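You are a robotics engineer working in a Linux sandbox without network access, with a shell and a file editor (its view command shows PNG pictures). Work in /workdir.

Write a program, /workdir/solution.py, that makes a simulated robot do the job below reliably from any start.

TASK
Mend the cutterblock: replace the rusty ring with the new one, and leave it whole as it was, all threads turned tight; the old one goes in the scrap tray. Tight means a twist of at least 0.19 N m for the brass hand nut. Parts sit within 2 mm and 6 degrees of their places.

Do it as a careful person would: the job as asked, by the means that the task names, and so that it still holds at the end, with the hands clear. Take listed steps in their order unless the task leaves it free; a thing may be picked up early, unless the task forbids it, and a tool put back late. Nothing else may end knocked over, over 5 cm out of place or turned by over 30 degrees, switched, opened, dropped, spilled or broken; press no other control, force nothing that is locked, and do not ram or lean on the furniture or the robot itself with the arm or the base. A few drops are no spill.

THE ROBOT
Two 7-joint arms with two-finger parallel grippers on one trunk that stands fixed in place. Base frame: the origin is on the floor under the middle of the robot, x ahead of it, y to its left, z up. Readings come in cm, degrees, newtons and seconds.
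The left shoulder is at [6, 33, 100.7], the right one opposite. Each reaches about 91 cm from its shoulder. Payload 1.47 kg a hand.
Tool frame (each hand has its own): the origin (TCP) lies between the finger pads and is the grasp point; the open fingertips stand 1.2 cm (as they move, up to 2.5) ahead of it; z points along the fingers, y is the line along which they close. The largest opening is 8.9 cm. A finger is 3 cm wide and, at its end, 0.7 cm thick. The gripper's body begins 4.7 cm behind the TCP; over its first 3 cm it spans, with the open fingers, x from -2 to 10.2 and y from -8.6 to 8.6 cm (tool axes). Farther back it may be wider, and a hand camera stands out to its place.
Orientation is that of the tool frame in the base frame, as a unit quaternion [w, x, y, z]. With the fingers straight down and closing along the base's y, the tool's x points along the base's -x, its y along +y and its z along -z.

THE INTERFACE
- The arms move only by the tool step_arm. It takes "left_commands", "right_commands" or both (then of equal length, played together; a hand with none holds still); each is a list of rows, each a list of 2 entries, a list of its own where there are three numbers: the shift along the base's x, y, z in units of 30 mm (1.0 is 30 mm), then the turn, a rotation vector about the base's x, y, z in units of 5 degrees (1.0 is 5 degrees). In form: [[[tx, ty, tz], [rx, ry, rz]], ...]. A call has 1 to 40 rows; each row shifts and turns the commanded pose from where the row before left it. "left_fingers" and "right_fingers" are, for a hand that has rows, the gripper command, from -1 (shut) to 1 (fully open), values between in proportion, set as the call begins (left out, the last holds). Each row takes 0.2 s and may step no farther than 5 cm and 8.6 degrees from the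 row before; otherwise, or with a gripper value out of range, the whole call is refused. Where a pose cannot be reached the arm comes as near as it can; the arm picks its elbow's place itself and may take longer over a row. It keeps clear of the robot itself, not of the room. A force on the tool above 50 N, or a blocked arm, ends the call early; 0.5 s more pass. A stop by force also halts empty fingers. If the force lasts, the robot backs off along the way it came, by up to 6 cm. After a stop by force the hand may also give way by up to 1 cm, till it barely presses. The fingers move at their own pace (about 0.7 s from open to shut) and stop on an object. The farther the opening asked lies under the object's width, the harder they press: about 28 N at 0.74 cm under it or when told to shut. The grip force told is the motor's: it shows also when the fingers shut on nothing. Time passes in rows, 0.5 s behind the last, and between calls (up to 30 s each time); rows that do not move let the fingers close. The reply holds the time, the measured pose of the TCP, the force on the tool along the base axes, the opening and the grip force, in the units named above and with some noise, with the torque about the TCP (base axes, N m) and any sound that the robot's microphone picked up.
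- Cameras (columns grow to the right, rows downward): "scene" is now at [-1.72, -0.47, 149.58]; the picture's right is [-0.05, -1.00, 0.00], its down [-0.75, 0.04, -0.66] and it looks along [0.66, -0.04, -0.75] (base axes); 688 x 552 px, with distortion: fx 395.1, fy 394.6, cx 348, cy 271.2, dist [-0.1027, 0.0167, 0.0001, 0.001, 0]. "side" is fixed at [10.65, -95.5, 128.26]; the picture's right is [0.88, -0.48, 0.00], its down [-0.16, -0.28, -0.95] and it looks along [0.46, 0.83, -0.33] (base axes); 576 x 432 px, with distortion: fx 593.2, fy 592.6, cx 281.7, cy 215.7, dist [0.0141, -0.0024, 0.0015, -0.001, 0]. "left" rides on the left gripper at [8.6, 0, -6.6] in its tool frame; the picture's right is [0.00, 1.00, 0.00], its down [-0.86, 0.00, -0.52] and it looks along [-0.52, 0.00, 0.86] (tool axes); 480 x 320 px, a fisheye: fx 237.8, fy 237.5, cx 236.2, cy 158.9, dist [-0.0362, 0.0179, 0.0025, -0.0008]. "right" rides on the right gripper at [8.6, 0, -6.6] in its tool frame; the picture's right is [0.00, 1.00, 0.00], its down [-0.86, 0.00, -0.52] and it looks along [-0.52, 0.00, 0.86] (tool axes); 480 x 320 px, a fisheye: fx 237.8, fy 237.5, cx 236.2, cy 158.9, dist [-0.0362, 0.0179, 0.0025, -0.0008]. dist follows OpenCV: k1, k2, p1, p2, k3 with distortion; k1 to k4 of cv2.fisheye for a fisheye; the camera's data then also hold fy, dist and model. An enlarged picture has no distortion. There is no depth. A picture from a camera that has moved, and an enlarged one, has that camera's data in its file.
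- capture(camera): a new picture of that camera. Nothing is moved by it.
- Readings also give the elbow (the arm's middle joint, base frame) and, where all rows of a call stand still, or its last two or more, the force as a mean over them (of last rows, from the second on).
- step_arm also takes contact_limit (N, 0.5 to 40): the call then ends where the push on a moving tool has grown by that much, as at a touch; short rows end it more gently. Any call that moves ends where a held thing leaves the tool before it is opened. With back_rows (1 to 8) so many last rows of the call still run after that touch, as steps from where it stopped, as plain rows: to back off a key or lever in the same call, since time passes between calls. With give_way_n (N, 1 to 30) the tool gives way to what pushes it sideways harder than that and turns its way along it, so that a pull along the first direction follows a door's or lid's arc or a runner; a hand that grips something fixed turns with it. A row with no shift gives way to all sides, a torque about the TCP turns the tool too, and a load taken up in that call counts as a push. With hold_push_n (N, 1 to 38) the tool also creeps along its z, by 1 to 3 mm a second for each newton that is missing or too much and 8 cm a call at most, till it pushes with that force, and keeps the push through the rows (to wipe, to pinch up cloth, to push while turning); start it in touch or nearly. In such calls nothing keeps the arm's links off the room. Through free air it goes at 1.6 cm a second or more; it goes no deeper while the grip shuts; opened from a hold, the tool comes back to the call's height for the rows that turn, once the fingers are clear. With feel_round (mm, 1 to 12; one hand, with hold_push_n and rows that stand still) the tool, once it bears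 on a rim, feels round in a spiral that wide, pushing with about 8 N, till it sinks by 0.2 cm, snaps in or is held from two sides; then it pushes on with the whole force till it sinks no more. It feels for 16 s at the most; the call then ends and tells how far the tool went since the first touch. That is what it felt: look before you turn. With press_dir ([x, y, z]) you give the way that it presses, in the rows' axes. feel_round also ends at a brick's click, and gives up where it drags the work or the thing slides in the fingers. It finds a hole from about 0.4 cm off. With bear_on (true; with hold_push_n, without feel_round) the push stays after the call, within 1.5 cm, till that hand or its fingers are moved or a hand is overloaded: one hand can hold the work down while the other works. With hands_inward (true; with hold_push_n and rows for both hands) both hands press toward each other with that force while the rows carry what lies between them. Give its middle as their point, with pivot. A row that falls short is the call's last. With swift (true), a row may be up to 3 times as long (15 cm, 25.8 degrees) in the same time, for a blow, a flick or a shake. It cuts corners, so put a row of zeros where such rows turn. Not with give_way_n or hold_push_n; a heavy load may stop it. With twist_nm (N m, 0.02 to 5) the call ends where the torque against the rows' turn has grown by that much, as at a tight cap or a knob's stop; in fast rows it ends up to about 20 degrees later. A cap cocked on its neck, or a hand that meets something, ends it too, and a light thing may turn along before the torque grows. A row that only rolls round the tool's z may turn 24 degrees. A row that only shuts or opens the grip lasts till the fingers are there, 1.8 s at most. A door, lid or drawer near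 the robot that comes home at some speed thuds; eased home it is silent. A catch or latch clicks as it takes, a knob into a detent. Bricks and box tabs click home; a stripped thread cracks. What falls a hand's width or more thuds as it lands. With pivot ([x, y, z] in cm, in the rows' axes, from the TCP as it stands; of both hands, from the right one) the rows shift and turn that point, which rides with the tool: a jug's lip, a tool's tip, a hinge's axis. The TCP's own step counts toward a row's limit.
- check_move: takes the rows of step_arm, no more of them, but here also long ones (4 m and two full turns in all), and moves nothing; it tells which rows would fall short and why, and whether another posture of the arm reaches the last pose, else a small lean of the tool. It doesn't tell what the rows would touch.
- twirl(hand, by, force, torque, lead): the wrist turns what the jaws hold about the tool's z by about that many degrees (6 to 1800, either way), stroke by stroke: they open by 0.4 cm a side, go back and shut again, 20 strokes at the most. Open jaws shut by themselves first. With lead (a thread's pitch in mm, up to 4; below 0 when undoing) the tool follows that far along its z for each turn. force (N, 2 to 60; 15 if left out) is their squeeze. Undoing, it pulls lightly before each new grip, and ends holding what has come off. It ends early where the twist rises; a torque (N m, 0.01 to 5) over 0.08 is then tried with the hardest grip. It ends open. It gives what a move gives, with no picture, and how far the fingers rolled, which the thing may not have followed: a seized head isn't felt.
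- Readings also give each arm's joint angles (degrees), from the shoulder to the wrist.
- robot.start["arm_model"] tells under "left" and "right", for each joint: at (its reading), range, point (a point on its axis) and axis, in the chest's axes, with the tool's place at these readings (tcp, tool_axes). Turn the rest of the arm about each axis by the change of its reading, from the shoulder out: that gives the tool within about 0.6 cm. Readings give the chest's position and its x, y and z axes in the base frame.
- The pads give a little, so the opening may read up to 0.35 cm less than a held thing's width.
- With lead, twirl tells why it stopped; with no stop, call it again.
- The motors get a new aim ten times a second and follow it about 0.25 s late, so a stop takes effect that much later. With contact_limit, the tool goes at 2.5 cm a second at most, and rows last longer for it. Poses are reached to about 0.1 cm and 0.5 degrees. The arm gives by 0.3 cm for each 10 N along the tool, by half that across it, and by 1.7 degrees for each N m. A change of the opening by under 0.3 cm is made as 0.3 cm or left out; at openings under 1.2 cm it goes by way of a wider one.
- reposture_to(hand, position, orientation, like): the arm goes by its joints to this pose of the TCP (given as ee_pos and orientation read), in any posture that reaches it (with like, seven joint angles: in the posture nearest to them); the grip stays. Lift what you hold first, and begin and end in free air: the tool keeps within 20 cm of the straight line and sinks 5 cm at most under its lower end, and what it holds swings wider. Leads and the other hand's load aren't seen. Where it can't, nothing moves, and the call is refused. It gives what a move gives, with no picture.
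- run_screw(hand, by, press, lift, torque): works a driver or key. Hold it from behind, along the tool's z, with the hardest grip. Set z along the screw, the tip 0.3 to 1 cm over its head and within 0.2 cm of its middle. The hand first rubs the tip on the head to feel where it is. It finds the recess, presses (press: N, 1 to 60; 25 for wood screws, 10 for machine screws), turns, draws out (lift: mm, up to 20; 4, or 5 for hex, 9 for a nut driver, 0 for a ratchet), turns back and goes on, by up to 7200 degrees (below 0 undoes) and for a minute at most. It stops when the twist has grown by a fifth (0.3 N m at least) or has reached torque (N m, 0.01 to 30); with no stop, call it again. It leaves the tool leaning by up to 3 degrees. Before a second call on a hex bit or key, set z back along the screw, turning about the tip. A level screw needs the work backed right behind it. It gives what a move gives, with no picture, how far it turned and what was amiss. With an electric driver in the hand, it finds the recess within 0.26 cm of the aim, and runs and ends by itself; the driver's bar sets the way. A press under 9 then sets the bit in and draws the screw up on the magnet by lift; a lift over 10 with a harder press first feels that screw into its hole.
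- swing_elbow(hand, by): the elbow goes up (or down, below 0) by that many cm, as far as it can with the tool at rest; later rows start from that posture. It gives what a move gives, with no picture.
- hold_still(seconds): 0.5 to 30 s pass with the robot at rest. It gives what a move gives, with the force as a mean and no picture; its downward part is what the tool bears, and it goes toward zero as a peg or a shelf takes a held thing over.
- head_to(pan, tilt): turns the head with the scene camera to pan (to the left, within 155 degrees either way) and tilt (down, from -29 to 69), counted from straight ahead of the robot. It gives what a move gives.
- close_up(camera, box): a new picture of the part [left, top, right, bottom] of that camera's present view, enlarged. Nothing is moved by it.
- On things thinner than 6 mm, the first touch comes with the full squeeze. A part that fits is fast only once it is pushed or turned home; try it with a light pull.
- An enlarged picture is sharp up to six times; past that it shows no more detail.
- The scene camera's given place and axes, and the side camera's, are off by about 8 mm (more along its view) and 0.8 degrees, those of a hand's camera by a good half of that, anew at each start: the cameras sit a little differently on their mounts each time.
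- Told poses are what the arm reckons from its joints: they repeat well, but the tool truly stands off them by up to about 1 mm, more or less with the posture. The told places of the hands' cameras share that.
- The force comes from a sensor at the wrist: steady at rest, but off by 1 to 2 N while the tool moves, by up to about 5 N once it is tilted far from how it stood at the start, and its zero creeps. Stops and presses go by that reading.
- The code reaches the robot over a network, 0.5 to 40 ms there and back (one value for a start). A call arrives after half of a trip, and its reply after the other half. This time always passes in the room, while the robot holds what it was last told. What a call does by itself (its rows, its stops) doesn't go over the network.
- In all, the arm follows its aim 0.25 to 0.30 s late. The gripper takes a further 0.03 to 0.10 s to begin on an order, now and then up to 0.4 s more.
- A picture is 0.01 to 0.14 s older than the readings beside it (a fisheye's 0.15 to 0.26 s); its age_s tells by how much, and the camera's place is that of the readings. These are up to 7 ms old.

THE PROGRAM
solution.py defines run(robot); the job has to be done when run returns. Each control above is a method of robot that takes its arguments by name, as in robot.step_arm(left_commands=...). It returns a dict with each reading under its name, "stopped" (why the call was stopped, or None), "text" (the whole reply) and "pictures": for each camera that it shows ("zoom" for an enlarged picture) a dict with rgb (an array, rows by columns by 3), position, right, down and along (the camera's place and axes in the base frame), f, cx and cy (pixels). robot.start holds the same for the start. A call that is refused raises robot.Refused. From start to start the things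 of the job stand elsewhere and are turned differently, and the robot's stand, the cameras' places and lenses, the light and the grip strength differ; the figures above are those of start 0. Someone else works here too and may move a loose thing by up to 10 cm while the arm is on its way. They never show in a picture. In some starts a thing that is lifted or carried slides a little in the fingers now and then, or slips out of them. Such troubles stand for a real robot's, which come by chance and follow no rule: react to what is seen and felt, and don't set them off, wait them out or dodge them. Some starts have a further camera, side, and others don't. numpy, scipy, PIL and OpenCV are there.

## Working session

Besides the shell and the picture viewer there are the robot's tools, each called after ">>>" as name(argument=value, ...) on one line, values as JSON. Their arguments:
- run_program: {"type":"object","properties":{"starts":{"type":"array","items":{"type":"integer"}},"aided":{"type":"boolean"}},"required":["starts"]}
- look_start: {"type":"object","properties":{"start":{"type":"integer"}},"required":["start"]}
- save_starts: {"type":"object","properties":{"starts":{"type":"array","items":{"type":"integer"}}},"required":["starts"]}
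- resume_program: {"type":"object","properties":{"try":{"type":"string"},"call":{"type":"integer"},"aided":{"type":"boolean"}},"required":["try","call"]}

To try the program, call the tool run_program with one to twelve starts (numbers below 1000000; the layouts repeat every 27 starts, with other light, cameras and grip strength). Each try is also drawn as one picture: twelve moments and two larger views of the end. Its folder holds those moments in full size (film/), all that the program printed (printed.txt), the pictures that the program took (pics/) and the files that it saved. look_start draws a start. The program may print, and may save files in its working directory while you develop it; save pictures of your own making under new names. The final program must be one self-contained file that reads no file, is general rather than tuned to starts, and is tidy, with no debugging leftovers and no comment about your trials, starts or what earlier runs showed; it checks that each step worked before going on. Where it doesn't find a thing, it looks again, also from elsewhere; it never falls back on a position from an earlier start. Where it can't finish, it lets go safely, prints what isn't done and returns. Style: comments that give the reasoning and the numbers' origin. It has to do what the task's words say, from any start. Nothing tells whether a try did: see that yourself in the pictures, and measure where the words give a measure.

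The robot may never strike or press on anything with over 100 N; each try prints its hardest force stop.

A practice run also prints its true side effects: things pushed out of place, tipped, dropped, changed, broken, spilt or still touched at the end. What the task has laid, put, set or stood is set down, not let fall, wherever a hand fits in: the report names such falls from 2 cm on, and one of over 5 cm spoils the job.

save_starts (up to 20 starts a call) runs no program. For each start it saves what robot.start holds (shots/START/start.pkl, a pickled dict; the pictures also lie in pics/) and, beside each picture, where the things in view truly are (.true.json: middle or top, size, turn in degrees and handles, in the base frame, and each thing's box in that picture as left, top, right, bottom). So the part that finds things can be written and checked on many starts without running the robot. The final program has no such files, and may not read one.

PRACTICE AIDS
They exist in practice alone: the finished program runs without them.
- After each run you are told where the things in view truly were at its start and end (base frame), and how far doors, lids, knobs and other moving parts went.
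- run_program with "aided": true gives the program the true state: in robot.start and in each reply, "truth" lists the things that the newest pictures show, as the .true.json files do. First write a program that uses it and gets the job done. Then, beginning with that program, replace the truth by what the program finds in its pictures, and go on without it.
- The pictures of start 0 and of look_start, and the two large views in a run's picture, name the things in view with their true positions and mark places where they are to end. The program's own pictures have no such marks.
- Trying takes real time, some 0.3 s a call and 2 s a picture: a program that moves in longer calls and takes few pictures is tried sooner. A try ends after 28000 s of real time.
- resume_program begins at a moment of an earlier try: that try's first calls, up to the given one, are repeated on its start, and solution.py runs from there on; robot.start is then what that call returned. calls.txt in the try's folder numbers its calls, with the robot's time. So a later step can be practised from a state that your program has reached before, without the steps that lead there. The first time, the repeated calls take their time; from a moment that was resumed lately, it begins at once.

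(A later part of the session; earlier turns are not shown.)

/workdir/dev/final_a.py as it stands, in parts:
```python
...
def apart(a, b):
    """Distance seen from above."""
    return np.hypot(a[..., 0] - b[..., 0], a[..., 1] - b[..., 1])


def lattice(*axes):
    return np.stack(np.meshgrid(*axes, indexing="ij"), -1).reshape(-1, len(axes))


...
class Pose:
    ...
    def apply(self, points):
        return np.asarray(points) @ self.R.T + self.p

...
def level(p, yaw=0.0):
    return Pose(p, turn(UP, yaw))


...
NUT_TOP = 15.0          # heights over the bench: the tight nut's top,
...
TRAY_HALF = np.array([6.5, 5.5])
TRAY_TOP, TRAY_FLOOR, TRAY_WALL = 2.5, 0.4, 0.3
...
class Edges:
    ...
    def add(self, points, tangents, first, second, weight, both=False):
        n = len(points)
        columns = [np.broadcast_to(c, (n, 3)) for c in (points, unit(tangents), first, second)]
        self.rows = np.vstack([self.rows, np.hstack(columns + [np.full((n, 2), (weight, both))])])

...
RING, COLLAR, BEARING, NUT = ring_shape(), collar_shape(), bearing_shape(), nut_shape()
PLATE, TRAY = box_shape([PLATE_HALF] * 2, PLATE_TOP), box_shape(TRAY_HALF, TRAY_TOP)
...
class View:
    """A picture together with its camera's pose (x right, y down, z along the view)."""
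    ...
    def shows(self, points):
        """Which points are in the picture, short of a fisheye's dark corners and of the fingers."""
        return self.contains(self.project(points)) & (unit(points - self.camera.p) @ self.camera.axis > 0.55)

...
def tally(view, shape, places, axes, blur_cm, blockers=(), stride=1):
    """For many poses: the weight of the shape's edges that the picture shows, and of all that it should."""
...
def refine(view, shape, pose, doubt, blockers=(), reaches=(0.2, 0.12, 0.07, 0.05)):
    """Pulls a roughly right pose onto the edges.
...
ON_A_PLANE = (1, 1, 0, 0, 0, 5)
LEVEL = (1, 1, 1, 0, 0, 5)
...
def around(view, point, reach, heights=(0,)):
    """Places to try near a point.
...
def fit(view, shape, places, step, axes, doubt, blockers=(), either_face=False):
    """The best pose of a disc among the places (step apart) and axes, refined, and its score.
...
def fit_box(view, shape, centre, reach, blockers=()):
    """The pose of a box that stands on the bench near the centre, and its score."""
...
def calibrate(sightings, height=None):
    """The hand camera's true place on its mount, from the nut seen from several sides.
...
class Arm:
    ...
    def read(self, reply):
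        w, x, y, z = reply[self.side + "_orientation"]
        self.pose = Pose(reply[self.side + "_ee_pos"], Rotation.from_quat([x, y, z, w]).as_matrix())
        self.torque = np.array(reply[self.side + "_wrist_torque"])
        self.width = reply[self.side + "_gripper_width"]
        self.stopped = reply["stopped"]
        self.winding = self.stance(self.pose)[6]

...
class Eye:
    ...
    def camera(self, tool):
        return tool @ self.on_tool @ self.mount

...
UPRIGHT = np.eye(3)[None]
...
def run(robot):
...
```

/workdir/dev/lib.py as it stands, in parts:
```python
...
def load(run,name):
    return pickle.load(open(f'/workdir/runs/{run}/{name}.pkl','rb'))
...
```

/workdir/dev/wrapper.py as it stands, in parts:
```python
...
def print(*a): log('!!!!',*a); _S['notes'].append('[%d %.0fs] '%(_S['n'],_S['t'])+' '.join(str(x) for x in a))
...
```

```bash
cd /workdir && sed -n 1480,1943p solution.py
```

```text
        return new


# ---------------------------------------------------------------- the job

STROKE = WINDINGS[1] - WINDINGS[0]
TIGHT = 0.30            # N m: well over the 0.19 asked, and about what the nut had before
# A part is down in its place, or rests on the dogs, when it is less than this above its place.
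SEATED, ON_THE_DOGS = 0.5 * DOG_HEIGHT, 1.5 * DOG_HEIGHT
# Tilts to set a part down at, the best first. It stands on its edge only within 16 degrees of 90;
# set down beyond that, it tips onto a face.
RIGHT_WAY_UP = (0, 30, 60, 70, 90, 180)
EITHER_WAY_UP = (0, 180, 90)
TAKE_APART, SCRAP = "take the cutterblock apart", "lay the rusty ring in the scrap tray"
BUILD_UP, TIGHTEN = "put the new ring and the other parts on", "tighten the nut"


def differ(grip, other):
    """Whether two grips differ by more than the hand can make up for in passing."""
    return np.linalg.norm(grip.p - other.p) > 0.7 or angle_between(grip.axis, other.axis) > 8


class Job(Worker):
    """Takes the cutterblock apart down to the rusty ring and builds it up again."""

    def __init__(self, robot):
        super().__init__(robot)
        self.to_do = [TAKE_APART, SCRAP, BUILD_UP, TIGHTEN]
        self.nut_height = None      # of the nut's middle on the whole block

    def persist(self, step, *arguments):
        """Repeats a step after a trouble; each step starts from whatever state it finds."""
        for _ in range(8):
            try:
                return step(*arguments)
            except (Trouble, self.robot.Refused) as trouble:
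                print("Trying again:", trouble)
                self.back_off()
        raise Stuck("the same step failed again and again")

    def back_off(self):
        """Draws the hand straight up into free air; empty jaws open first."""
        if not self.held and self.arm.width < FULLY_OPEN - 1:
            self.arm.grip(self.arm.width + FINGER_ROOM if self.arm.width > 3 else 5.5)
        try:
            self.lift_clear(0)
        except Trouble as trouble:
            print("While backing off,", trouble)

    def clasp(self, part):
        """Shuts the jaws on a part that is between them."""
        self.arm.grip(0)
        if not self.jaws_hold(part):
            self.arm.grip(2 * part.shape.radius + FINGER_ROOM)
            raise Trouble("the jaws didn't close on the " + part.name)

    def take_up(self, part, pose):
        """Notes that the jaws have the part, which was at that pose; they centre it between them."""
        self.grip = self.arm.pose.inverse() @ pose
        self.grip.p[1] = 0
        self.held, part.pose = part, None

    def release(self):
        part, self.held = self.held, None
        part.pose = self.arm.pose @ self.grip
        part.last_seen = part.pose.p
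        self.arm.grip(2 * part.shape.radius + FINGER_ROOM)
        self.go(self.plan.clear_above(self.arm.pose, self.hand(), 3.5))

    def reach_round(self, part, lean=0, either_face=False):
        """Brings the open jaws round a part, after a last look from just over it."""
        opening = 2 * part.shape.radius + FINGER_ROOM
        for _ in range(5):
            if part.pose is None:
                self.find(part)
            tool, hover = self.plan.grasp(part, lean, either_face)
            self.travel(hover, opening)
            if not self.inspect(part):
                if not (self.on_spindle(part.pose.p) and self.find_stand(part)):
                    part.pose = None
                continue
            tool, hover = self.plan.grasp(part, lean, either_face)
            if apart(hover.p, self.arm.pose.p) < 1.5 and hover.angle_to(self.arm.pose) < 25:
                self.go(hover)
                if self.feel(tool, step=0.4, limit=6):
                    raise Trouble("the fingers met something at the " + part.name)
                return
        raise Trouble("the " + part.name + " doesn't stay in sight")

    def pick(self, part, lean=0, either_face=False):
        if part.pose is None:
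            self.find(part)
        if part.shape is NUT and self.on_spindle(part.pose.p) and part.pose.tilt < 8:
            self.unscrew(part)
        else:
            self.reach_round(part, lean, either_face)
            self.clasp(part)
            self.take_up(part, part.pose)
        self.lift_clear()

    def lift_clear(self, least=1.5):
        """Draws the hand straight up, clear of all things. A part that catches is put back, not torn free."""
        part = self.held
        # A ring's weight and its rubbing on the spindle come to about 5 N.
        if self.feel(self.plan.clear_above(self.arm.pose, self.hand(), least), step=0.5, limit=12) and part:
            self.let_go()
            raise Trouble("the " + part.name + " caught on something")

    def let_go(self):
        """Lowers a held part where it is, till it rests on something, and releases it."""
        if self.held and self.feel(Pose(at_height(self.arm.pose.p, self.bench.z), self.arm.pose.R), step=0.3):
            self.release()

    def measure_grip(self, view=None):
        """Sees how the part sits in the jaws: it may have slid or tipped between the pads."""
        shape, tool = self.held.shape, self.arm.pose
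        view = view or self.eye.close((tool @ self.grip).p, shape.radius + 1)
        places = tool.apply(self.grip.p + lattice(span(1.2, 0.15), [0], span(0.9, 0.15)))
        axes = np.array([tool.R @ turn(SIDE, a) @ self.grip.R for a in span(30, 6)])
        pose, quality = fit(view, shape, places, 0.15, axes, ANYHOW)
        if quality > GOOD_FIT:
            self.grip = tool.inverse() @ pose
        return quality > GOOD_FIT

    def lower_onto(self, tool):
        """Lowers the held part till it touches, about at that tool pose, and lets go."""
        planned = self.grip
        if self.measure_grip() and differ(self.grip, planned):
            raise Trouble("the " + self.held.name + " has slid in the fingers")
        early = self.feel(tool.raised(0.7), step=0.4, limit=5)
        if early and self.arm.pose.p[2] > tool.p[2] + 1.0:
            raise Trouble("something is in the way under the " + self.held.name)
        if not early and not self.feel(tool.raised(-1.2), limit=5):
            raise Trouble("there is nothing under the " + self.held.name)
        self.release()

    def set_down(self, rests=EITHER_WAY_UP):
        """Sets the held part down on a free place, as nearly upright as its grip allows."""
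        part = self.held
        square = abs(grip_lean(self.grip)) < 15
        # With a tipped grip a fingertip may meet the bench first; the part then settles by a few mm.
        for rest, least in lattice(rests, [0.05, -0.6]):
            for spot in self.plan.spots(9 if square else 15):
                for tool in islice(self.plan.placings(part, self.grip, spot, [rest], least), 4):
                    hover = self.plan.clear_above(tool, self.hand(), 6)
                    if self.plan.can_get_to(tool, hover, self.hand()):
                        self.travel(hover)
                        self.look()
                        if self.bench.room()[cell_of(spot)] < 4.5:
                            raise Trouble("the place for the " + part.name + " is no longer free")
                        self.lower_onto(tool)
                        if rest % 180:      # it will have tipped or rolled
                            part.pose = None
                        return
        raise Trouble("there is no place for the " + part.name)

    def park(self, part):
        """Takes a part off the spindle and lays it aside. One that fell onto the bench may stay there."""
        if not self.held:
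            if part.pose is None:
                self.find(part)
            if not self.on_spindle(part.pose.p) and self.bench.outside_tray(part.pose.p) > 0:
                return
            self.pick(part, either_face=True)
        self.set_down()

    def fetch(self, part, lean=0, either_face=False):
        """Gets a part into the hand at that lean, by setting it down and taking it anew as often as needed.

        One that lies far off is brought nearer. One that lies upside down is taken with the
        hand leaning one way and set down with it leaning the other: that turns it by up to 110 degrees.
        """
        for _ in range(5):
            if not self.held:
                self.pick(part, lean, either_face)
            if abs(wrap(grip_lean(self.grip) - lean, 180 if either_face else 360)) < 8:
                return
            self.measure_grip()
            self.set_down(EITHER_WAY_UP if either_face else RIGHT_WAY_UP)
        raise Trouble("the " + part.name + " can't be held as needed")

    def round_nut(self, nut, winding):
        """Rolls the open jaws to the start of a stroke, sees how high the nut is by now and grips it."""
        if apart(self.arm.pose.p, nut.pose.p) > 0.5 or self.arm.pose.p[2] > nut.pose.p[2] + 2.3:
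            self.reach_round(nut)
        self.arm.grip(2 * NUT.radius + FINGER_ROOM)
        self.arm.roll(winding - self.arm.winding)
        if not self.inspect(nut) or not self.on_spindle(nut.pose.p):
            raise Trouble("the nut isn't where it should be on the spindle")
        self.go(self.arm.posed(nut.pose.p + UP * (tips_ahead(2 * NUT.radius) - NUT.half), winding))
        self.clasp(nut)

    def thread_holds(self):
        """A light pull: a nut on its thread stops the hand, a free one comes along."""
        start = self.arm.pose
        return self.arm.feel(start.raised(1.0), limit=6) or self.arm.pose.p[2] < start.p[2] + 0.5

    def unscrew(self, nut):
        for stroke in range(14):
            # A nut that has dropped back onto the thread's end binds there till it is turned in a little.
            dropped = stroke == 0 and nut.pose.p[2] > self.nut_height + THREAD - 0.2
            self.round_nut(nut, WINDINGS[0] + 90 * dropped)
            grip = self.arm.pose.inverse() @ nut.pose
            if dropped:
                self.arm.roll(-90)
            self.arm.roll(STROKE, rise=STROKE / 360 * PITCH)
            nut.pose = self.arm.pose @ grip
            # Off its thread the nut would only balance on the tip, so it is tried before each new grip.
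            if nut.pose.p[2] > self.nut_height + THREAD - 0.3 and not self.thread_holds():
                self.take_up(nut, self.arm.pose @ grip)
                return
        raise Stuck("the nut doesn't come off")

    def is_rusty(self, ring):
        """Looks at the ring that is now uppermost; this also gives its turn."""
        self.travel(self.plan.clear_above(self.over_stack(), self.hand()), FULLY_OPEN)
        view = self.eye.close(ring.pose.p, RING.radius + 1)
        self.measure_base(view)
        return ring.shares(view, ring.pose)[RUSTY].sum() > 0.4

    def uncover(self, part, name, shape, colours):
        """The part is about to come off: the one beneath it becomes the base."""
        height = part.pose.p[2] - part.shape.below - shape.half
        self.bench.base = Part(name, shape, colours, level(at_height(self.bench.stand.p, height)))
        self.bench.parts.append(part)
        return self.bench.base

    def dismantle(self, nut):
        """Lays the parts aside down to the rusty ring; gives them, from the top, and that ring."""
        self.nut_height = nut.pose.p[2]
        bearing = self.uncover(nut, "bearing", BEARING, RUSTY)
        bearing.pose = bearing.pose.raised(-0.1)      # the nut's foot is that much longer than it looks
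        self.persist(self.park, nut)
        # The leaflet's order: nut, bearing, collar, then six rings.
        collar = self.uncover(bearing, "collar", COLLAR, STEEL)
        self.persist(self.park, bearing)
        ring = self.uncover(collar, "ring", RING, STEEL + RUSTY)
        self.persist(self.park, collar)
        removed = [nut, bearing, collar]
        for count in range(6):
            rusty = self.persist(self.is_rusty, ring)
            if count == 0 and collar.pose is not None:      # the collar's slot lay along this ring's dogs
                collar.pose = collar.pose.spun(ring.pose.yaw)
            beneath = self.uncover(ring, "ring", RING, STEEL + RUSTY)
            if rusty:
                ring.name, ring.colours = "rusty ring", RUSTY
                return removed, ring
            ring.colours = STEEL
            self.persist(self.park, ring)
            removed.append(ring)
            ring = beneath
        raise Stuck("no ring is rusty")

    def in_tray(self, ring):
        return self.bench.outside_tray(ring.pose.p) < -RING.radius and ring.pose.p[2] < self.bench.z + 1.7

    def tray_placings(self, ring, grip):
        return self.plan.placings(ring, grip, self.bench.tray.p + UP * TRAY_FLOOR, [0, 180])

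    def scrap(self, ring):
        if not self.held:
            self.find_tray([self.bench.tray.p])
            if ring.pose is None or not (self.on_spindle(ring.pose.p) or self.examine(ring, ring.pose.p)):
                self.find(ring)
            if not ring.has_just_fallen() and self.in_tray(ring):
                return
        # A far tray is reached only by a leaning hand, and the ring has to be taken with that lean.
        if not self.held or not any(self.tray_placings(ring, self.grip)):
            lean = next((lean for lean in range(0, 56, 5) if any(
                self.arm.reaches(tool.raised(6), 2.0)
                for tool in self.tray_placings(ring, grip_on(RING, lean, SHIFTS[min(3, (lean + 14) // 15)])))), None)
            if lean is None:
                raise Stuck("the scrap tray is out of reach")
            self.fetch(ring, lean, either_face=True)
        for tool in islice(self.tray_placings(ring, self.grip), 8):
            hover = self.plan.clear_above(tool, self.hand(), 4.5)
            if self.plan.can_get_to(tool, hover, self.hand()):
                break
        else:
            self.set_down()
            raise Trouble("the rusty ring can't be laid in the tray with this grip")
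        self.travel(hover)
        view = self.look()
        tray = refine(view, TRAY, self.bench.tray, ON_A_PLANE, (), (0.4, 0.2))
        if evidence(view, TRAY, tray.p[None], tray.R[None], 0.05)[0] <= 0 or apart(tray.p, self.bench.tray.p) > 1.2:
            self.find_tray([tray.p])
            raise Trouble("the scrap tray wasn't where it had been")
        self.lower_onto(tool)
        if not self.inspect(ring):
            ring.pose = None
        if ring.pose is None or not self.in_tray(ring):
            raise Trouble("the rusty ring doesn't lie in the tray")

    def measure_base(self, view):
        """Sees the uppermost part on the spindle, past whatever the hand holds."""
        base, blockers = self.bench.base, self.bench.spindle()
        if self.held:
            held = self.held.shape
            blockers.append((self.arm.pose @ self.grip, held.radius + 0.05, -held.below, held.above))
        pose, quality = fit(view, base.shape, *around(view, base.pose.p, 0.7), base.pose.R[None], ON_A_PLANE, blockers)
        # The black collar's rim hardly shows against the ring under it, so less will do just where it should be.
        if quality < GOOD_FIT - 0.1 * (apart(pose.p, base.pose.p) < 0.25):
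            self.find_stand(base)
            raise Trouble("the " + base.name + " wasn't seen on the spindle")
        self.move_stand(flat(pose.p - self.bench.stand.p))
        base.pose = pose

    def over_seat(self, part):
        """The tool pose that holds the part level over the spindle, turned to the dogs beneath."""
        place = self.bench.stand.p + UP * (SPINDLE_TOP + part.shape.below + 1.1)
        if part.shape in (RING, COLLAR):
            yaws = self.bench.base.pose.yaw - (SLOT_ANGLE if part.shape is RING else 0) + np.array([0, 180])
            tools = [level(place, yaw) @ self.grip.inverse() for yaw in yaws]
            return min(tools, key=lambda tool: abs(self.arm.stance(tool)[6] - 180))
        # The nut needs a whole stroke ahead of it; the bearing gets the turn that it had.
        as_it_was = self.arm.stance(level(place) @ self.grip.inverse())[6]
        winding = WINDINGS[1] if part.shape is NUT else np.clip(as_it_was, *WINDINGS)
        return Pose(place, (self.arm.posed(place, winding) @ self.grip).aligned(UP).R) @ self.grip.inverse()

    def line_up(self, part):
        """Holds the part over the spindle and corrects by pictures that show both."""
        self.travel(self.over_seat(part))
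        for _ in range(4):
            view = self.eye.close([(self.arm.pose @ self.grip).p, self.bench.base.pose.p], RING.radius + 0.3)
            seen = self.measure_grip(view)
            if not seen or differ(self.grip, grip_on(part.shape)):
                self.set_down(RIGHT_WAY_UP)
                raise Trouble("the " + part.name + " has slid in the fingers")
            self.measure_base(view)
            before, tool = self.arm.pose, self.over_seat(part)
            self.go(tool)
            if np.linalg.norm(tool.p - before.p) < 0.3 and tool.angle_to(before) < 4:
                return tool
        raise Trouble("the " + part.name + " can't be lined up with the spindle")

    def is_seated(self, part):
        return (part.pose is not None and self.on_spindle(part.pose.p) and part.pose.tilt < 4
                and abs(part.pose.p[2] - self.seat(part)) < SEATED)

    def gap_to_seat(self):
        return (self.arm.pose @ self.grip).p[2] - self.seat(self.held)

    def slide_down(self, tool):
        """Lowers the held part along the spindle from that pose, till it bears on the base or its dogs.

        The bore has only 0.3 mm of play below the spindle's shoulder, and a hard
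        touch there would tip the part in the jaws. So the shoulder is passed
        slowly, and where the part rests on it, the hand feels round for the fit.
        """
        seat = self.seat(self.held)
        shoulder = self.bench.z + SPINDLE_SHOULDER + self.held.shape.below
        over_part = (tool.p - (tool @ self.grip).p)[2]
        for height, step, limit in ((shoulder + 0.25, 0.3, 5), (shoulder - 0.4, 0.08, 4), (seat - 1.0, 0.2, 7)):
            if self.gap_to_seat() < max(height - seat, ON_THE_DOGS):
                continue
            touched = self.feel(Pose(at_height(tool.p, height + over_part), tool.R), step=step, limit=limit)
            if touched and self.gap_to_seat() > ON_THE_DOGS:
                self.arm.play([self.arm.pose] * 2, hold_push_n=3, feel_round=3)
                self.check_hold()
                tool = self.arm.pose

    def turn_held(self, degrees, **options):
        """Turns the held part about its axis, slowly enough for a slot to catch; False if it was stopped."""
        part = self.arm.pose @ self.grip
        angles = np.linspace(0, degrees, int(abs(degrees) / 1.5) + 2)[1:]
        free = self.arm.play([part.spun(angle) @ self.grip.inverse() for angle in angles], **options)
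        self.check_hold()
        return free

    def find_dogs(self):
        """Turns the held part, lightly pressed, till its slot has dropped over the dogs and they stop it."""
        far, near = WINDINGS if self.arm.winding > 180 else WINDINGS[::-1]
        for winding in (self.arm.winding + 7 * np.sign(near - far), far, near):
            degrees = winding - self.arm.winding
            if not self.turn_held(degrees, hold_push_n=5, twist_nm=0.15) and self.gap_to_seat() < SEATED:
                # The whole stack has turned along as far as its dogs' play allows: that is undone.
                self.turn_held(-np.sign(degrees) * DOG_PLAY * (self.seat(self.held) - self.bench.z - PLATE_TOP))
                return

    def put_on(self, part):
        if not self.held and part.pose is None:
            self.find(part)
        if part.has_just_fallen() or not self.is_seated(part):
            self.fetch(part)
            self.slide_down(self.line_up(part))
            if part.shape.period and SEATED < self.gap_to_seat() < ON_THE_DOGS:
                self.find_dogs()
            if not -ON_THE_DOGS < self.gap_to_seat() < SEATED:
                raise Trouble("the " + part.name + " doesn't bear on its seat")
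            self.release()
            if not self.inspect(part):
                part.pose = None
            if not self.is_seated(part):
                raise Trouble("the " + part.name + " doesn't sit on its seat")
        self.bench.parts.remove(part)
        self.bench.base = part

    def start_thread(self, nut):
        self.fetch(nut)
        tool = self.line_up(nut)
        if not self.feel(tool.raised(-2.0), limit=5):
            raise Trouble("the nut doesn't meet the spindle")
        self.arm.roll(WINDINGS[0] - self.arm.winding, hold_push_n=4)
        self.check_hold()
        pose = self.arm.pose @ self.grip
        if not self.thread_holds():
            raise Trouble("the nut didn't take the thread")
        self.held, nut.pose = None, level(pose.p)

    def tighten(self, nut):
        if self.held or nut.pose is None or not self.on_spindle(nut.pose.p):
            self.start_thread(nut)
        for _ in range(14):
            self.round_nut(nut, WINDINGS[1])
            grip, idle = self.arm.pose.inverse() @ nut.pose, self.arm.torque[2]
            # Fast rows overrun a stop by 20 degrees, so the last 0.7 mm are turned slowly.
            fast = np.clip((nut.pose.p[2] - self.nut_height - 0.07) / PITCH * 360, 0, STROKE)
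            free = all(self.arm.roll(-degrees, rate, -degrees / 360 * PITCH, twist_nm=0.1)
                       for degrees, rate in ((fast, 24), (STROKE - fast, 8)) if degrees > 1)
            # A stop lets the hand spring back, so the torque is built up anew in small steps.
            while not free and self.arm.torque[2] - idle < TIGHT and self.arm.winding > WINDINGS[0] - 10:
                self.arm.roll(-3)
            nut.pose = self.arm.pose @ grip
            if self.arm.torque[2] - idle >= TIGHT:
                self.take_up(nut, nut.pose)
                self.release()
                if not self.inspect(nut) or abs(nut.pose.p[2] - self.nut_height) > SEATED:
                    raise Stuck("the nut is tight before it is down in its place")
                return
        raise Stuck("the nut doesn't get tight")

    def do(self):
        self.persist(self.get_ready)
        nut, new = self.persist(self.survey)
        removed, rusty = self.dismantle(nut)
        self.to_do.remove(TAKE_APART)
        self.persist(self.scrap, rusty)
        self.to_do.remove(SCRAP)
        for part in [new] + removed[:0:-1]:
            self.persist(self.put_on, part)
        self.persist(self.start_thread, nut)
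        self.to_do.remove(BUILD_UP)
        self.persist(self.tighten, nut)
        self.to_do.remove(TIGHTEN)
        self.to_do.append(SCRAP)        # someone may have been at the tray since
        self.persist(self.scrap, rusty)
        self.to_do.remove(SCRAP)

    def clear_away(self):
        """Sets down whatever is still held and takes the hand clear of the bench."""
        self.back_off()
        if self.held:
            self.set_down()
        self.travel(self.rest_pose(), FULLY_OPEN)


def run(robot):
    job = Job(robot)
    for stage in (job.do, partial(job.persist, job.clear_away), partial(job.persist, job.let_go)):
        try:
            stage()
        except Exception as problem:    # whatever ends a stage, the hand still has to let go safely
            print("Stopped:", problem)
    print("Not done: " + "; ".join(job.to_do) if job.to_do else "The cutterblock is mended.")
```

```bash
cd /workdir && cat dev/lib.py | head -60; ls runs/046_start1019/pics | head -30; head -30 runs/046_start1019/calls.txt | cut -c1-220; cat runs/046_start1019/printed.txt; ls dev; ls shots | head -50
```

```text
import glob,pickle
for _f in sorted(glob.glob('/workdir/src/[a-z]_*.py')): exec(compile(open(_f).read(),_f,'exec'),globals())
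from PIL import Image
def draw(view,items,scale=1,gain=1.3):
    im=np.clip(view.rgb*gain,0,255).astype(np.uint8); im=cv2.resize(im,None,fx=scale,fy=scale,interpolation=cv2.INTER_CUBIC)
    for it in items:
        shape,pose=it[:2]; bl=it[2] if len(it)>2 else ()
        uv,n,w=(a[0] for a in outline(view,shape,pose.p[None],pose.R[None],bl))
        for p,ww in zip(uv,w):
            if ww>0: cv2.circle(im,(int(((p[0]+.5)*scale-.5)*16),int(((p[1]+.5)*scale-.5)*16)),16,(0,255,255),-1,cv2.LINE_AA,4)
    return im
def sheet(ims,out,cols=4):
    H=max(i.shape[0] for i in ims);W=max(i.shape[1] for i in ims); rows=-(-len(ims)//cols)
    M=np.zeros((H*rows,W*cols,3),np.uint8)
    for k,i in enumerate(ims): M[k//cols*H:k//cols*H+i.shape[0],k%cols*W:k%cols*W+i.shape[1]]=i
    Image.fromarray(M).save(out)
def text(im,t,y=14):
    cv2.putText(im,t,(3,y),cv2.FONT_HERSHEY_SIMPLEX,0.45,(255,255,0),1,cv2.LINE_AA); return im
def load(run,name):
    return pickle.load(open(f'/workdir/runs/{run}/{name}.pkl','rb'))
np.set_printoptions(precision=2,suppress=True,linewidth=200)
000_left.json
000_left.png
000_right.json
000_right.png
000_scene.json
000_scene.png
000_side.json
000_side.png
006_scene.json
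006_scene.png
010_left.json
010_left.png
012_zoom.json
012_zoom.png
016_zoom.json
016_zoom.png
020_zoom.json
020_zoom.png
024_zoom.json
024_zoom.png
032_left.json
032_left.png
035_left.json
035_left.png
038_zoom.json
038_zoom.png
043_zoom.json
043_zoom.png
051_zoom.json
051_zoom.png
1 2.6 s step_arm
2 6.1 s reposture_to
3 7.9 s step_arm
4 9.0 s head_to
5 9.0 s capture
6 16.1 s step_arm
7 17.1 s hold_still
8 17.1 s capture
9 18.2 s hold_still
10 18.2 s close_up
11 20.4 s step_arm
12 21.4 s hold_still
13 21.4 s close_up
14 25.7 s step_arm
15 26.8 s hold_still
16 26.8 s close_up
17 31.5 s step_arm
18 32.5 s hold_still
19 32.5 s close_up
20 34.1 s step_arm
21 37.3 s step_arm
22 38.3 s step_arm
23 42.5 s step_arm
24 43.5 s hold_still
25 43.6 s capture
26 47.1 s step_arm
27 48.1 s hold_still
28 48.1 s capture
29 49.3 s hold_still
30 49.3 s close_up
Trying again: the rusty ring slipped out of the fingers
Trying again: the scrap tray wasn't where it had been
The cutterblock is mended.
base.py
bench_fit.py
build.py
calib0.py
calib1.py
cols.py
dims.py
dims2.py
e_break.py
e_dogs.py
e_drop.py
e_drop2.py
e_fell.py
e_flip.py
e_ins.py
e_jam.py
e_moved.py
e_nut.py
e_refetch.py
e_scrap.py
final_a.py
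kin.py
layouts.py
lg.sh
lib.py
mont.py
mounts013.pkl
multi.py
rect.py
slips.py
src_backup_026
src_backup_028
src_backup_038
state.py
stats.py
sub.py
verdict.py
views.py
wrapper.py
0
1
10
11
12
13
14
15
16
17
18
19
2
20
21
22
23
24
25
26
3
4
5
6
7
8
9
```

>>> save_starts(starts=[1000,1001,1002,1003,1004,1005,1006,1007,1008,1009,1010,1011,1012,1013,1014,1015,1016,1017,1018,1019])

```text
shots/1000: start.pkl, pics/000_scene.true.json, pics/000_right.true.json, pics/000_left.true.json, pics/000_side.true.json
shots/1001: start.pkl, pics/000_scene.true.json, pics/000_right.true.json, pics/000_left.true.json, pics/000_side.true.json
shots/1002: start.pkl, pics/000_scene.true.json, pics/000_right.true.json, pics/000_left.true.json, pics/000_side.true.json
shots/1003: start.pkl, pics/000_scene.true.json, pics/000_right.true.json, pics/000_left.true.json, pics/000_side.true.json
shots/1004: start.pkl, pics/000_scene.true.json, pics/000_right.true.json, pics/000_left.true.json, pics/000_side.true.json
shots/1005: start.pkl, pics/000_scene.true.json, pics/000_right.true.json, pics/000_left.true.json, pics/000_side.true.json
shots/1006: start.pkl, pics/000_scene.true.json, pics/000_right.true.json, pics/000_left.true.json, pics/000_side.true.json
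shots/1007: start.pkl, pics/000_scene.true.json, pics/000_right.true.json, pics/000_left.true.json, pics/000_side.true.json
shots/1008: start.pkl, pics/000_scene.true.json, pics/000_right.true.json, pics/000_left.true.json, pics/000_side.true.json
shots/1009: start.pkl, pics/000_scene.true.json, pics/000_right.true.json, pics/000_left.true.json, pics/000_side.true.json
shots/1010: start.pkl, pics/000_scene.true.json, pics/000_right.true.json, pics/000_left.true.json, pics/000_side.true.json
shots/1011: start.pkl, pics/000_scene.true.json, pics/000_right.true.json, pics/000_left.true.json, pics/000_side.true.json
shots/1012: start.pkl, pics/000_scene.true.json, pics/000_right.true.json, pics/000_left.true.json, pics/000_side.true.json
shots/1013: start.pkl, pics/000_scene.true.json, pics/000_right.true.json, pics/000_left.true.json, pics/000_side.true.json
shots/1014: start.pkl, pics/000_scene.true.json, pics/000_right.true.json, pics/000_left.true.json, pics/000_side.true.json
shots/1015: start.pkl, pics/000_scene.true.json, pics/000_right.true.json, pics/000_left.true.json, pics/000_side.true.json
shots/1016: start.pkl, pics/000_scene.true.json, pics/000_right.true.json, pics/000_left.true.json, pics/000_side.true.json
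shots/1017: start.pkl, pics/000_scene.true.json, pics/000_right.true.json, pics/000_left.true.json, pics/000_side.true.json
shots/1018: start.pkl, pics/000_scene.true.json, pics/000_right.true.json, pics/000_left.true.json, pics/000_side.true.json
shots/1019: start.pkl, pics/000_scene.true.json, pics/000_right.true.json, pics/000_left.true.json, pics/000_side.true.json
```

```bash
cd /workdir && python3 -c "
import json
t=json.load(open('shots/1007/pics/000_scene.true.json')); print(json.dumps(t)[:2500])"; cat runs/045_start1007/pics/010_left.json; ls runs/045_start1007/pics | grep -v json | tr '\n' ' '
```

```text
{"time_s": 0.0, "things": [{"name": "ring", "centre": [69.5, 17.0, 77.1], "size": [5.7, 5.7, 1.8], "yaw": -70.0, "tilt": 0, "foot_top_z": [76.2, 78.0], "box": [281, 253, 300, 262]}, {"name": "ring", "centre": [69.5, 17.0, 78.5], "size": [5.7, 5.7, 1.8], "yaw": -50.0, "tilt": 0, "foot_top_z": [77.6, 79.4], "box": [281, 249, 300, 259]}, {"name": "ring", "centre": [69.5, 17.0, 79.9], "size": [5.7, 5.7, 1.8], "yaw": -30.0, "tilt": 0, "foot_top_z": [79.0, 80.8], "box": [280, 247, 300, 256]}, {"name": "ring", "centre": [69.5, 17.0, 81.3], "size": [5.7, 5.7, 1.8], "yaw": -10.0, "tilt": 0, "foot_top_z": [80.4, 82.2], "box": [280, 242, 300, 253]}, {"name": "ring", "centre": [55.6, 7.3, 74.9], "size": [5.7, 5.7, 1.8], "yaw": 27.0, "tilt": 0, "foot_top_z": [74.0, 75.8], "box": [311, 285, 331, 303]}, {"name": "ring", "centre": [69.5, 17.0, 84.1], "size": [5.7, 5.7, 1.8], "yaw": 30.0, "tilt": 0, "foot_top_z": [83.2, 85.0], "box": [278, 232, 299, 246]}, {"name": "top collar", "centre": [69.5, 17.0, 85.2], "size": [4.9, 4.9, 1.2], "yaw": 50.0, "tilt": 0, "foot_top_z": [84.6, 85.8], "box": [278, 232, 297, 241]}, {"name": "guide bearing", "centre": [69.5, 17.0, 86.5], "size":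 [4.6, 4.6, 1.4], "yaw": -90.0, "tilt": 0, "foot_top_z": [85.8, 87.2], "box": [278, 226, 296, 238]}, {"name": "brass hand nut", "centre": [69.5, 17.0, 88.1], "size": [4.1, 4.1, 1.7], "yaw": -90.0, "tilt": 0, "foot_top_z": [87.3, 89.0], "box": [278, 219, 294, 233]}, {"name": "rusty ring", "centre": [69.5, 17.0, 82.7], "size": [5.7, 5.7, 1.8], "yaw": 10.0, "tilt": 0, "foot_top_z": [81.8, 83.6], "box": [279, 239, 299, 249]}, {"name": "scrap tray", "top": [70.4, -5.0, 74.4], "size": [12.4, 10.4], "yaw": -166.0}]}
{"position": [62.11, 15.38, 107.71], "right": [-0.6287, 0.7777, 0.0042], "down": [0.667, 0.5364, 0.5172], "along": [0.4, 0.3279, -0.8558], "f": 237.8, "cx": 236.2, "cy": 158.9, "fy": 237.5, "dist": [-0.0362, 0.0179, 0.0025, -0.0008], "model": "fisheye", "age_s": 0.164}000_left.png 000_right.png 000_scene.png 000_side.png 006_scene.png 010_left.png 012_zoom.png 016_zoom.png 020_zoom.png 024_zoom.png 031_left.png 035_left.png 037_zoom.png 040_zoom.png 043_zoom.png 047_zoom.png 056_zoom.png 064_zoom.png 073_zoom.png 082_zoom.png 090_zoom.png 099_zoom.png 108_zoom.png 119_left.png 121_zoom.png 131_zoom.png 141_left.png 143_zoom.png 152_zoom.png 163_left.png 165_zoom.png 173_zoom.png 177_zoom.png 187_left.png 189_zoom.png 197_zoom.png 200_left.png 205_zoom.png 215_left.png 217_zoom.png 223_zoom.png 228_zoom.png 237_zoom.png 240_zoom.png 249_zoom.png 253_zoom.png 262_zoom.png 271_zoom.png 275_zoom.png 284_zoom.png 295_zoom.png 300_zoom.png 308_zoom.png 317_zoom.png 321_zoom.png 330_zoom.png 338_zoom.png 346_zoom.png 353_zoom.png 361_zoom.png 368_zoom.png 375_zoom.png 387_zoom.png 390_left.png 392_zoom.png 
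```

```bash
cd /workdir && cat > /tmp/traychk2.py <<'EOF'
exec(open('/workdir/dev/lib.py').read())
import json,os,sys
from multiprocessing import Pool
def pic(f): return dict(json.load(open(f[:-4]+'.json')),rgb=np.array(Image.open(f).convert('RGB')))
def one(run):
    s=int(run.split('start')[1]); out=[]
    things={}
    for f in glob.glob(f'/workdir/shots/{s}/pics/*.true.json'):
        for t in json.load(open(f))['things']: things[t['name']]=t
    if 'scrap tray' not in things or 'brass hand nut' not in things: return f'{run} no truth'
    tr=things['scrap tray']; nut=things['brass hand nut']['centre']
    true=level([*tr['top'][:2],tr['top'][2]-0.4],tr['yaw']); z=true.p[2]
    zs=sorted(glob.glob(f'/workdir/runs/{run}/pics/*_zoom.png'))[:4]
    sight=[]; c=np.array([nut[0],nut[1],z+NUT_TOP-NUT.half])
    for f in zs:
        v=View(pic(f)); pose,q=fit(v,NUT,*around(v,c,2.0,(-1.4,-0.7,0,0.7,1.4)),UPRIGHT,LEVEL); sight.append((v,pose))
    mount,n=calibrate(sight,c[2])
    out.append(f'{run} tray {true.p[:2]} yaw {tr["yaw"]} nut err {n.p-c}')
    last=None
    for f in sorted(glob.glob(f'/workdir/runs/{run}/pics/*_left.png'))[1:]:
        v=View(pic(f),mount)
        corners=true.apply(lattice([-1,1],[-1,1],[1])*np.r_[TRAY_HALF-1,TRAY_TOP])
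        h=v.camera.p[2]-z
        d=apart(v.camera.p,true.p)
        if h>24 and v.shows(corners).sum()>=3 and d<35:
            pose,q=fit_box(v,TRAY,true.p,1.2); last=pose
            out.append(f'   wide {os.path.basename(f)[:3]} h {h:.0f} d {d:.0f} err {(pose.p-true.p)[:2]} q {q:.2f}')
        elif h<24 and d<16 and last is not None:
            line=f'   HOVER {os.path.basename(f)[:3]} h {h:.0f} d {d:.0f}'
            for reaches in ((0.4,0.2),(0.8,0.4,0.2)):
                t=refine(v,TRAY,last,ON_A_PLANE,(),reaches); a,b=tally(v,TRAY,t.p[None],t.R[None],0.05)
                line+=f' | err {(t.p-true.p)[:2]} share {a[0]/b[0]:.2f}'
            out.append(line)
    return '\n'.join(out)
runs=[os.path.basename(r) for r in sorted(glob.glob('/workdir/runs/04[56]_start*')) if int(r.split('start')[1])<1020]
with Pool(6) as p:
    for o in p.imap(one,runs): print(o)
EOF
nproc; time python3 /tmp/traychk2.py
```

```text
2multiprocessing.pool.RemoteTraceback: 
"""
Traceback (most recent call last):
  File "/tmp/traychk2.py", line 12, in one
    true=level([*tr['top'][:2],tr['top'][2]-0.4],tr['yaw']); z=true.p[2]
                 ~~^^^^^^^
KeyError: 'top'
"""

The above exception was the direct cause of the following exception:

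Traceback (most recent call last):
  File "/tmp/traychk2.py", line 37, in <module>
    for o in p.imap(one,runs): print(o)
             ~~~~~~^^^^^^^^^^
KeyError: 'top'

real	0m1.592s
user	0m1.488s
sys	0m0.273s
```

```bash
cd /workdir && python3 - <<'EOF'
import json,glob
for s in range(1000,1020):
    seen=set()
    for f in glob.glob(f'shots/{s}/pics/*.true.json'):
        for t in json.load(open(f))['things']:
            if t['name']=='scrap tray':
                t.pop('box',None); seen.add(json.dumps(t))
    print(s,seen)
EOF
```

```text
1000 {'{"name": "scrap tray", "top": [59.3, -9.2, 74.4], "size": [12.4, 10.4], "yaw": -118.0}', '{"name": "scrap tray", "centre": [59.3, -9.2, 75.2], "size": [13.0, 11.0, 2.5], "yaw": -118.0, "tilt": 0, "foot_top_z": [74.0, 76.5]}'}
1001 {'{"name": "scrap tray", "centre": [62.5, -14.2, 75.2], "size": [13.0, 11.0, 2.5], "yaw": -127.0, "tilt": 0, "foot_top_z": [74.0, 76.5]}', '{"name": "scrap tray", "top": [62.5, -14.2, 74.4], "size": [12.4, 10.4], "yaw": -127.0}'}
1002 {'{"name": "scrap tray", "top": [77.3, -3.0, 74.4], "size": [12.4, 10.4], "yaw": -110.0}'}
1003 {'{"name": "scrap tray", "centre": [68.9, -12.8, 75.2], "size": [13.0, 11.0, 2.5], "yaw": -98.0, "tilt": 0, "foot_top_z": [74.0, 76.5]}', '{"name": "scrap tray", "top": [68.9, -12.8, 74.4], "size": [12.4, 10.4], "yaw": -98.0}'}
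1004 {'{"name": "scrap tray", "centre": [70.4, -2.2, 75.2], "size": [13.0, 11.0, 2.5], "yaw": -100.0, "tilt": 0, "foot_top_z": [74.0, 76.5]}', '{"name": "scrap tray", "top": [70.4, -2.2, 74.4], "size": [12.4, 10.4], "yaw": -100.0}'}
1005 {'{"name": "scrap tray", "top": [65.8, -20.8, 74.4], "size": [12.4, 10.4], "yaw": -79.0}'}
1006 {'{"name": "scrap tray", "top": [65.2, -8.7, 74.4], "size": [12.4, 10.4], "yaw": -112.0}', '{"name": "scrap tray", "centre": [65.2, -8.7, 75.2], "size": [13.0, 11.0, 2.5], "yaw": -112.0, "tilt": 0, "foot_top_z": [74.0, 76.5]}'}
1007 {'{"name": "scrap tray", "top": [70.4, -5.0, 74.4], "size": [12.4, 10.4], "yaw": -166.0}'}
1008 {'{"name": "scrap tray", "top": [69.8, -22.8, 74.4], "size": [12.4, 10.4], "yaw": -65.0}'}
1009 {'{"name": "scrap tray", "top": [66.3, 2.9, 74.4], "size": [12.4, 10.4], "yaw": -99.0}', '{"name": "scrap tray", "centre": [66.3, 2.9, 75.2], "size": [13.0, 11.0, 2.5], "yaw": -99.0, "tilt": 0, "foot_top_z": [74.0, 76.5]}'}
1010 {'{"name": "scrap tray", "top": [69.7, -18.2, 74.4], "size": [12.4, 10.4], "yaw": -82.0}'}
1011 {'{"name": "scrap tray", "top": [64.9, -2.0, 74.4], "size": [12.4, 10.4], "yaw": -69.0}'}
1012 {'{"name": "scrap tray", "top": [62.4, -7.6, 74.4], "size": [12.4, 10.4], "yaw": -95.0}', '{"name": "scrap tray", "centre": [62.4, -7.6, 75.2], "size": [13.0, 11.0, 2.5], "yaw": -95.0, "tilt": 0, "foot_top_z": [74.0, 76.5]}'}
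1013 {'{"name": "scrap tray", "top": [74.9, -6.3, 74.4], "size": [12.4, 10.4], "yaw": -73.0}'}
1014 {'{"name": "scrap tray", "centre": [59.6, -14.9, 75.2], "size": [13.0, 11.0, 2.5], "yaw": -107.0, "tilt": 0, "foot_top_z": [74.0, 76.5]}', '{"name": "scrap tray", "top": [59.6, -14.9, 74.4], "size": [12.4, 10.4], "yaw": -107.0}'}
1015 {'{"name": "scrap tray", "top": [60.5, -12.7, 74.4], "size": [12.4, 10.4], "yaw": -165.0}', '{"name": "scrap tray", "centre": [60.5, -12.7, 75.2], "size": [13.0, 11.0, 2.5], "yaw": -165.0, "tilt": 0, "foot_top_z": [74.0, 76.5]}'}
1016 {'{"name": "scrap tray", "top": [73.2, -3.0, 74.4], "size": [12.4, 10.4], "yaw": -78.0}'}
1017 {'{"name": "scrap tray", "centre": [58.4, -0.1, 75.2], "size": [13.0, 11.0, 2.5], "yaw": -107.0, "tilt": 0, "foot_top_z": [74.0, 76.5]}', '{"name": "scrap tray", "top": [58.4, -0.1, 74.4], "size": [12.4, 10.4], "yaw": -107.0}'}
1018 {'{"name": "scrap tray", "top": [68.1, -24.5, 74.4], "size": [12.4, 10.4], "yaw": -112.0}'}
1019 {'{"name": "scrap tray", "top": [59.6, -10.6, 74.4], "size": [12.4, 10.4], "yaw": -77.0}', '{"name": "scrap tray", "centre": [59.6, -10.6, 75.2], "size": [13.0, 11.0, 2.5], "yaw": -77.0, "tilt": 0, "foot_top_z": [74.0, 76.5]}'}
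```

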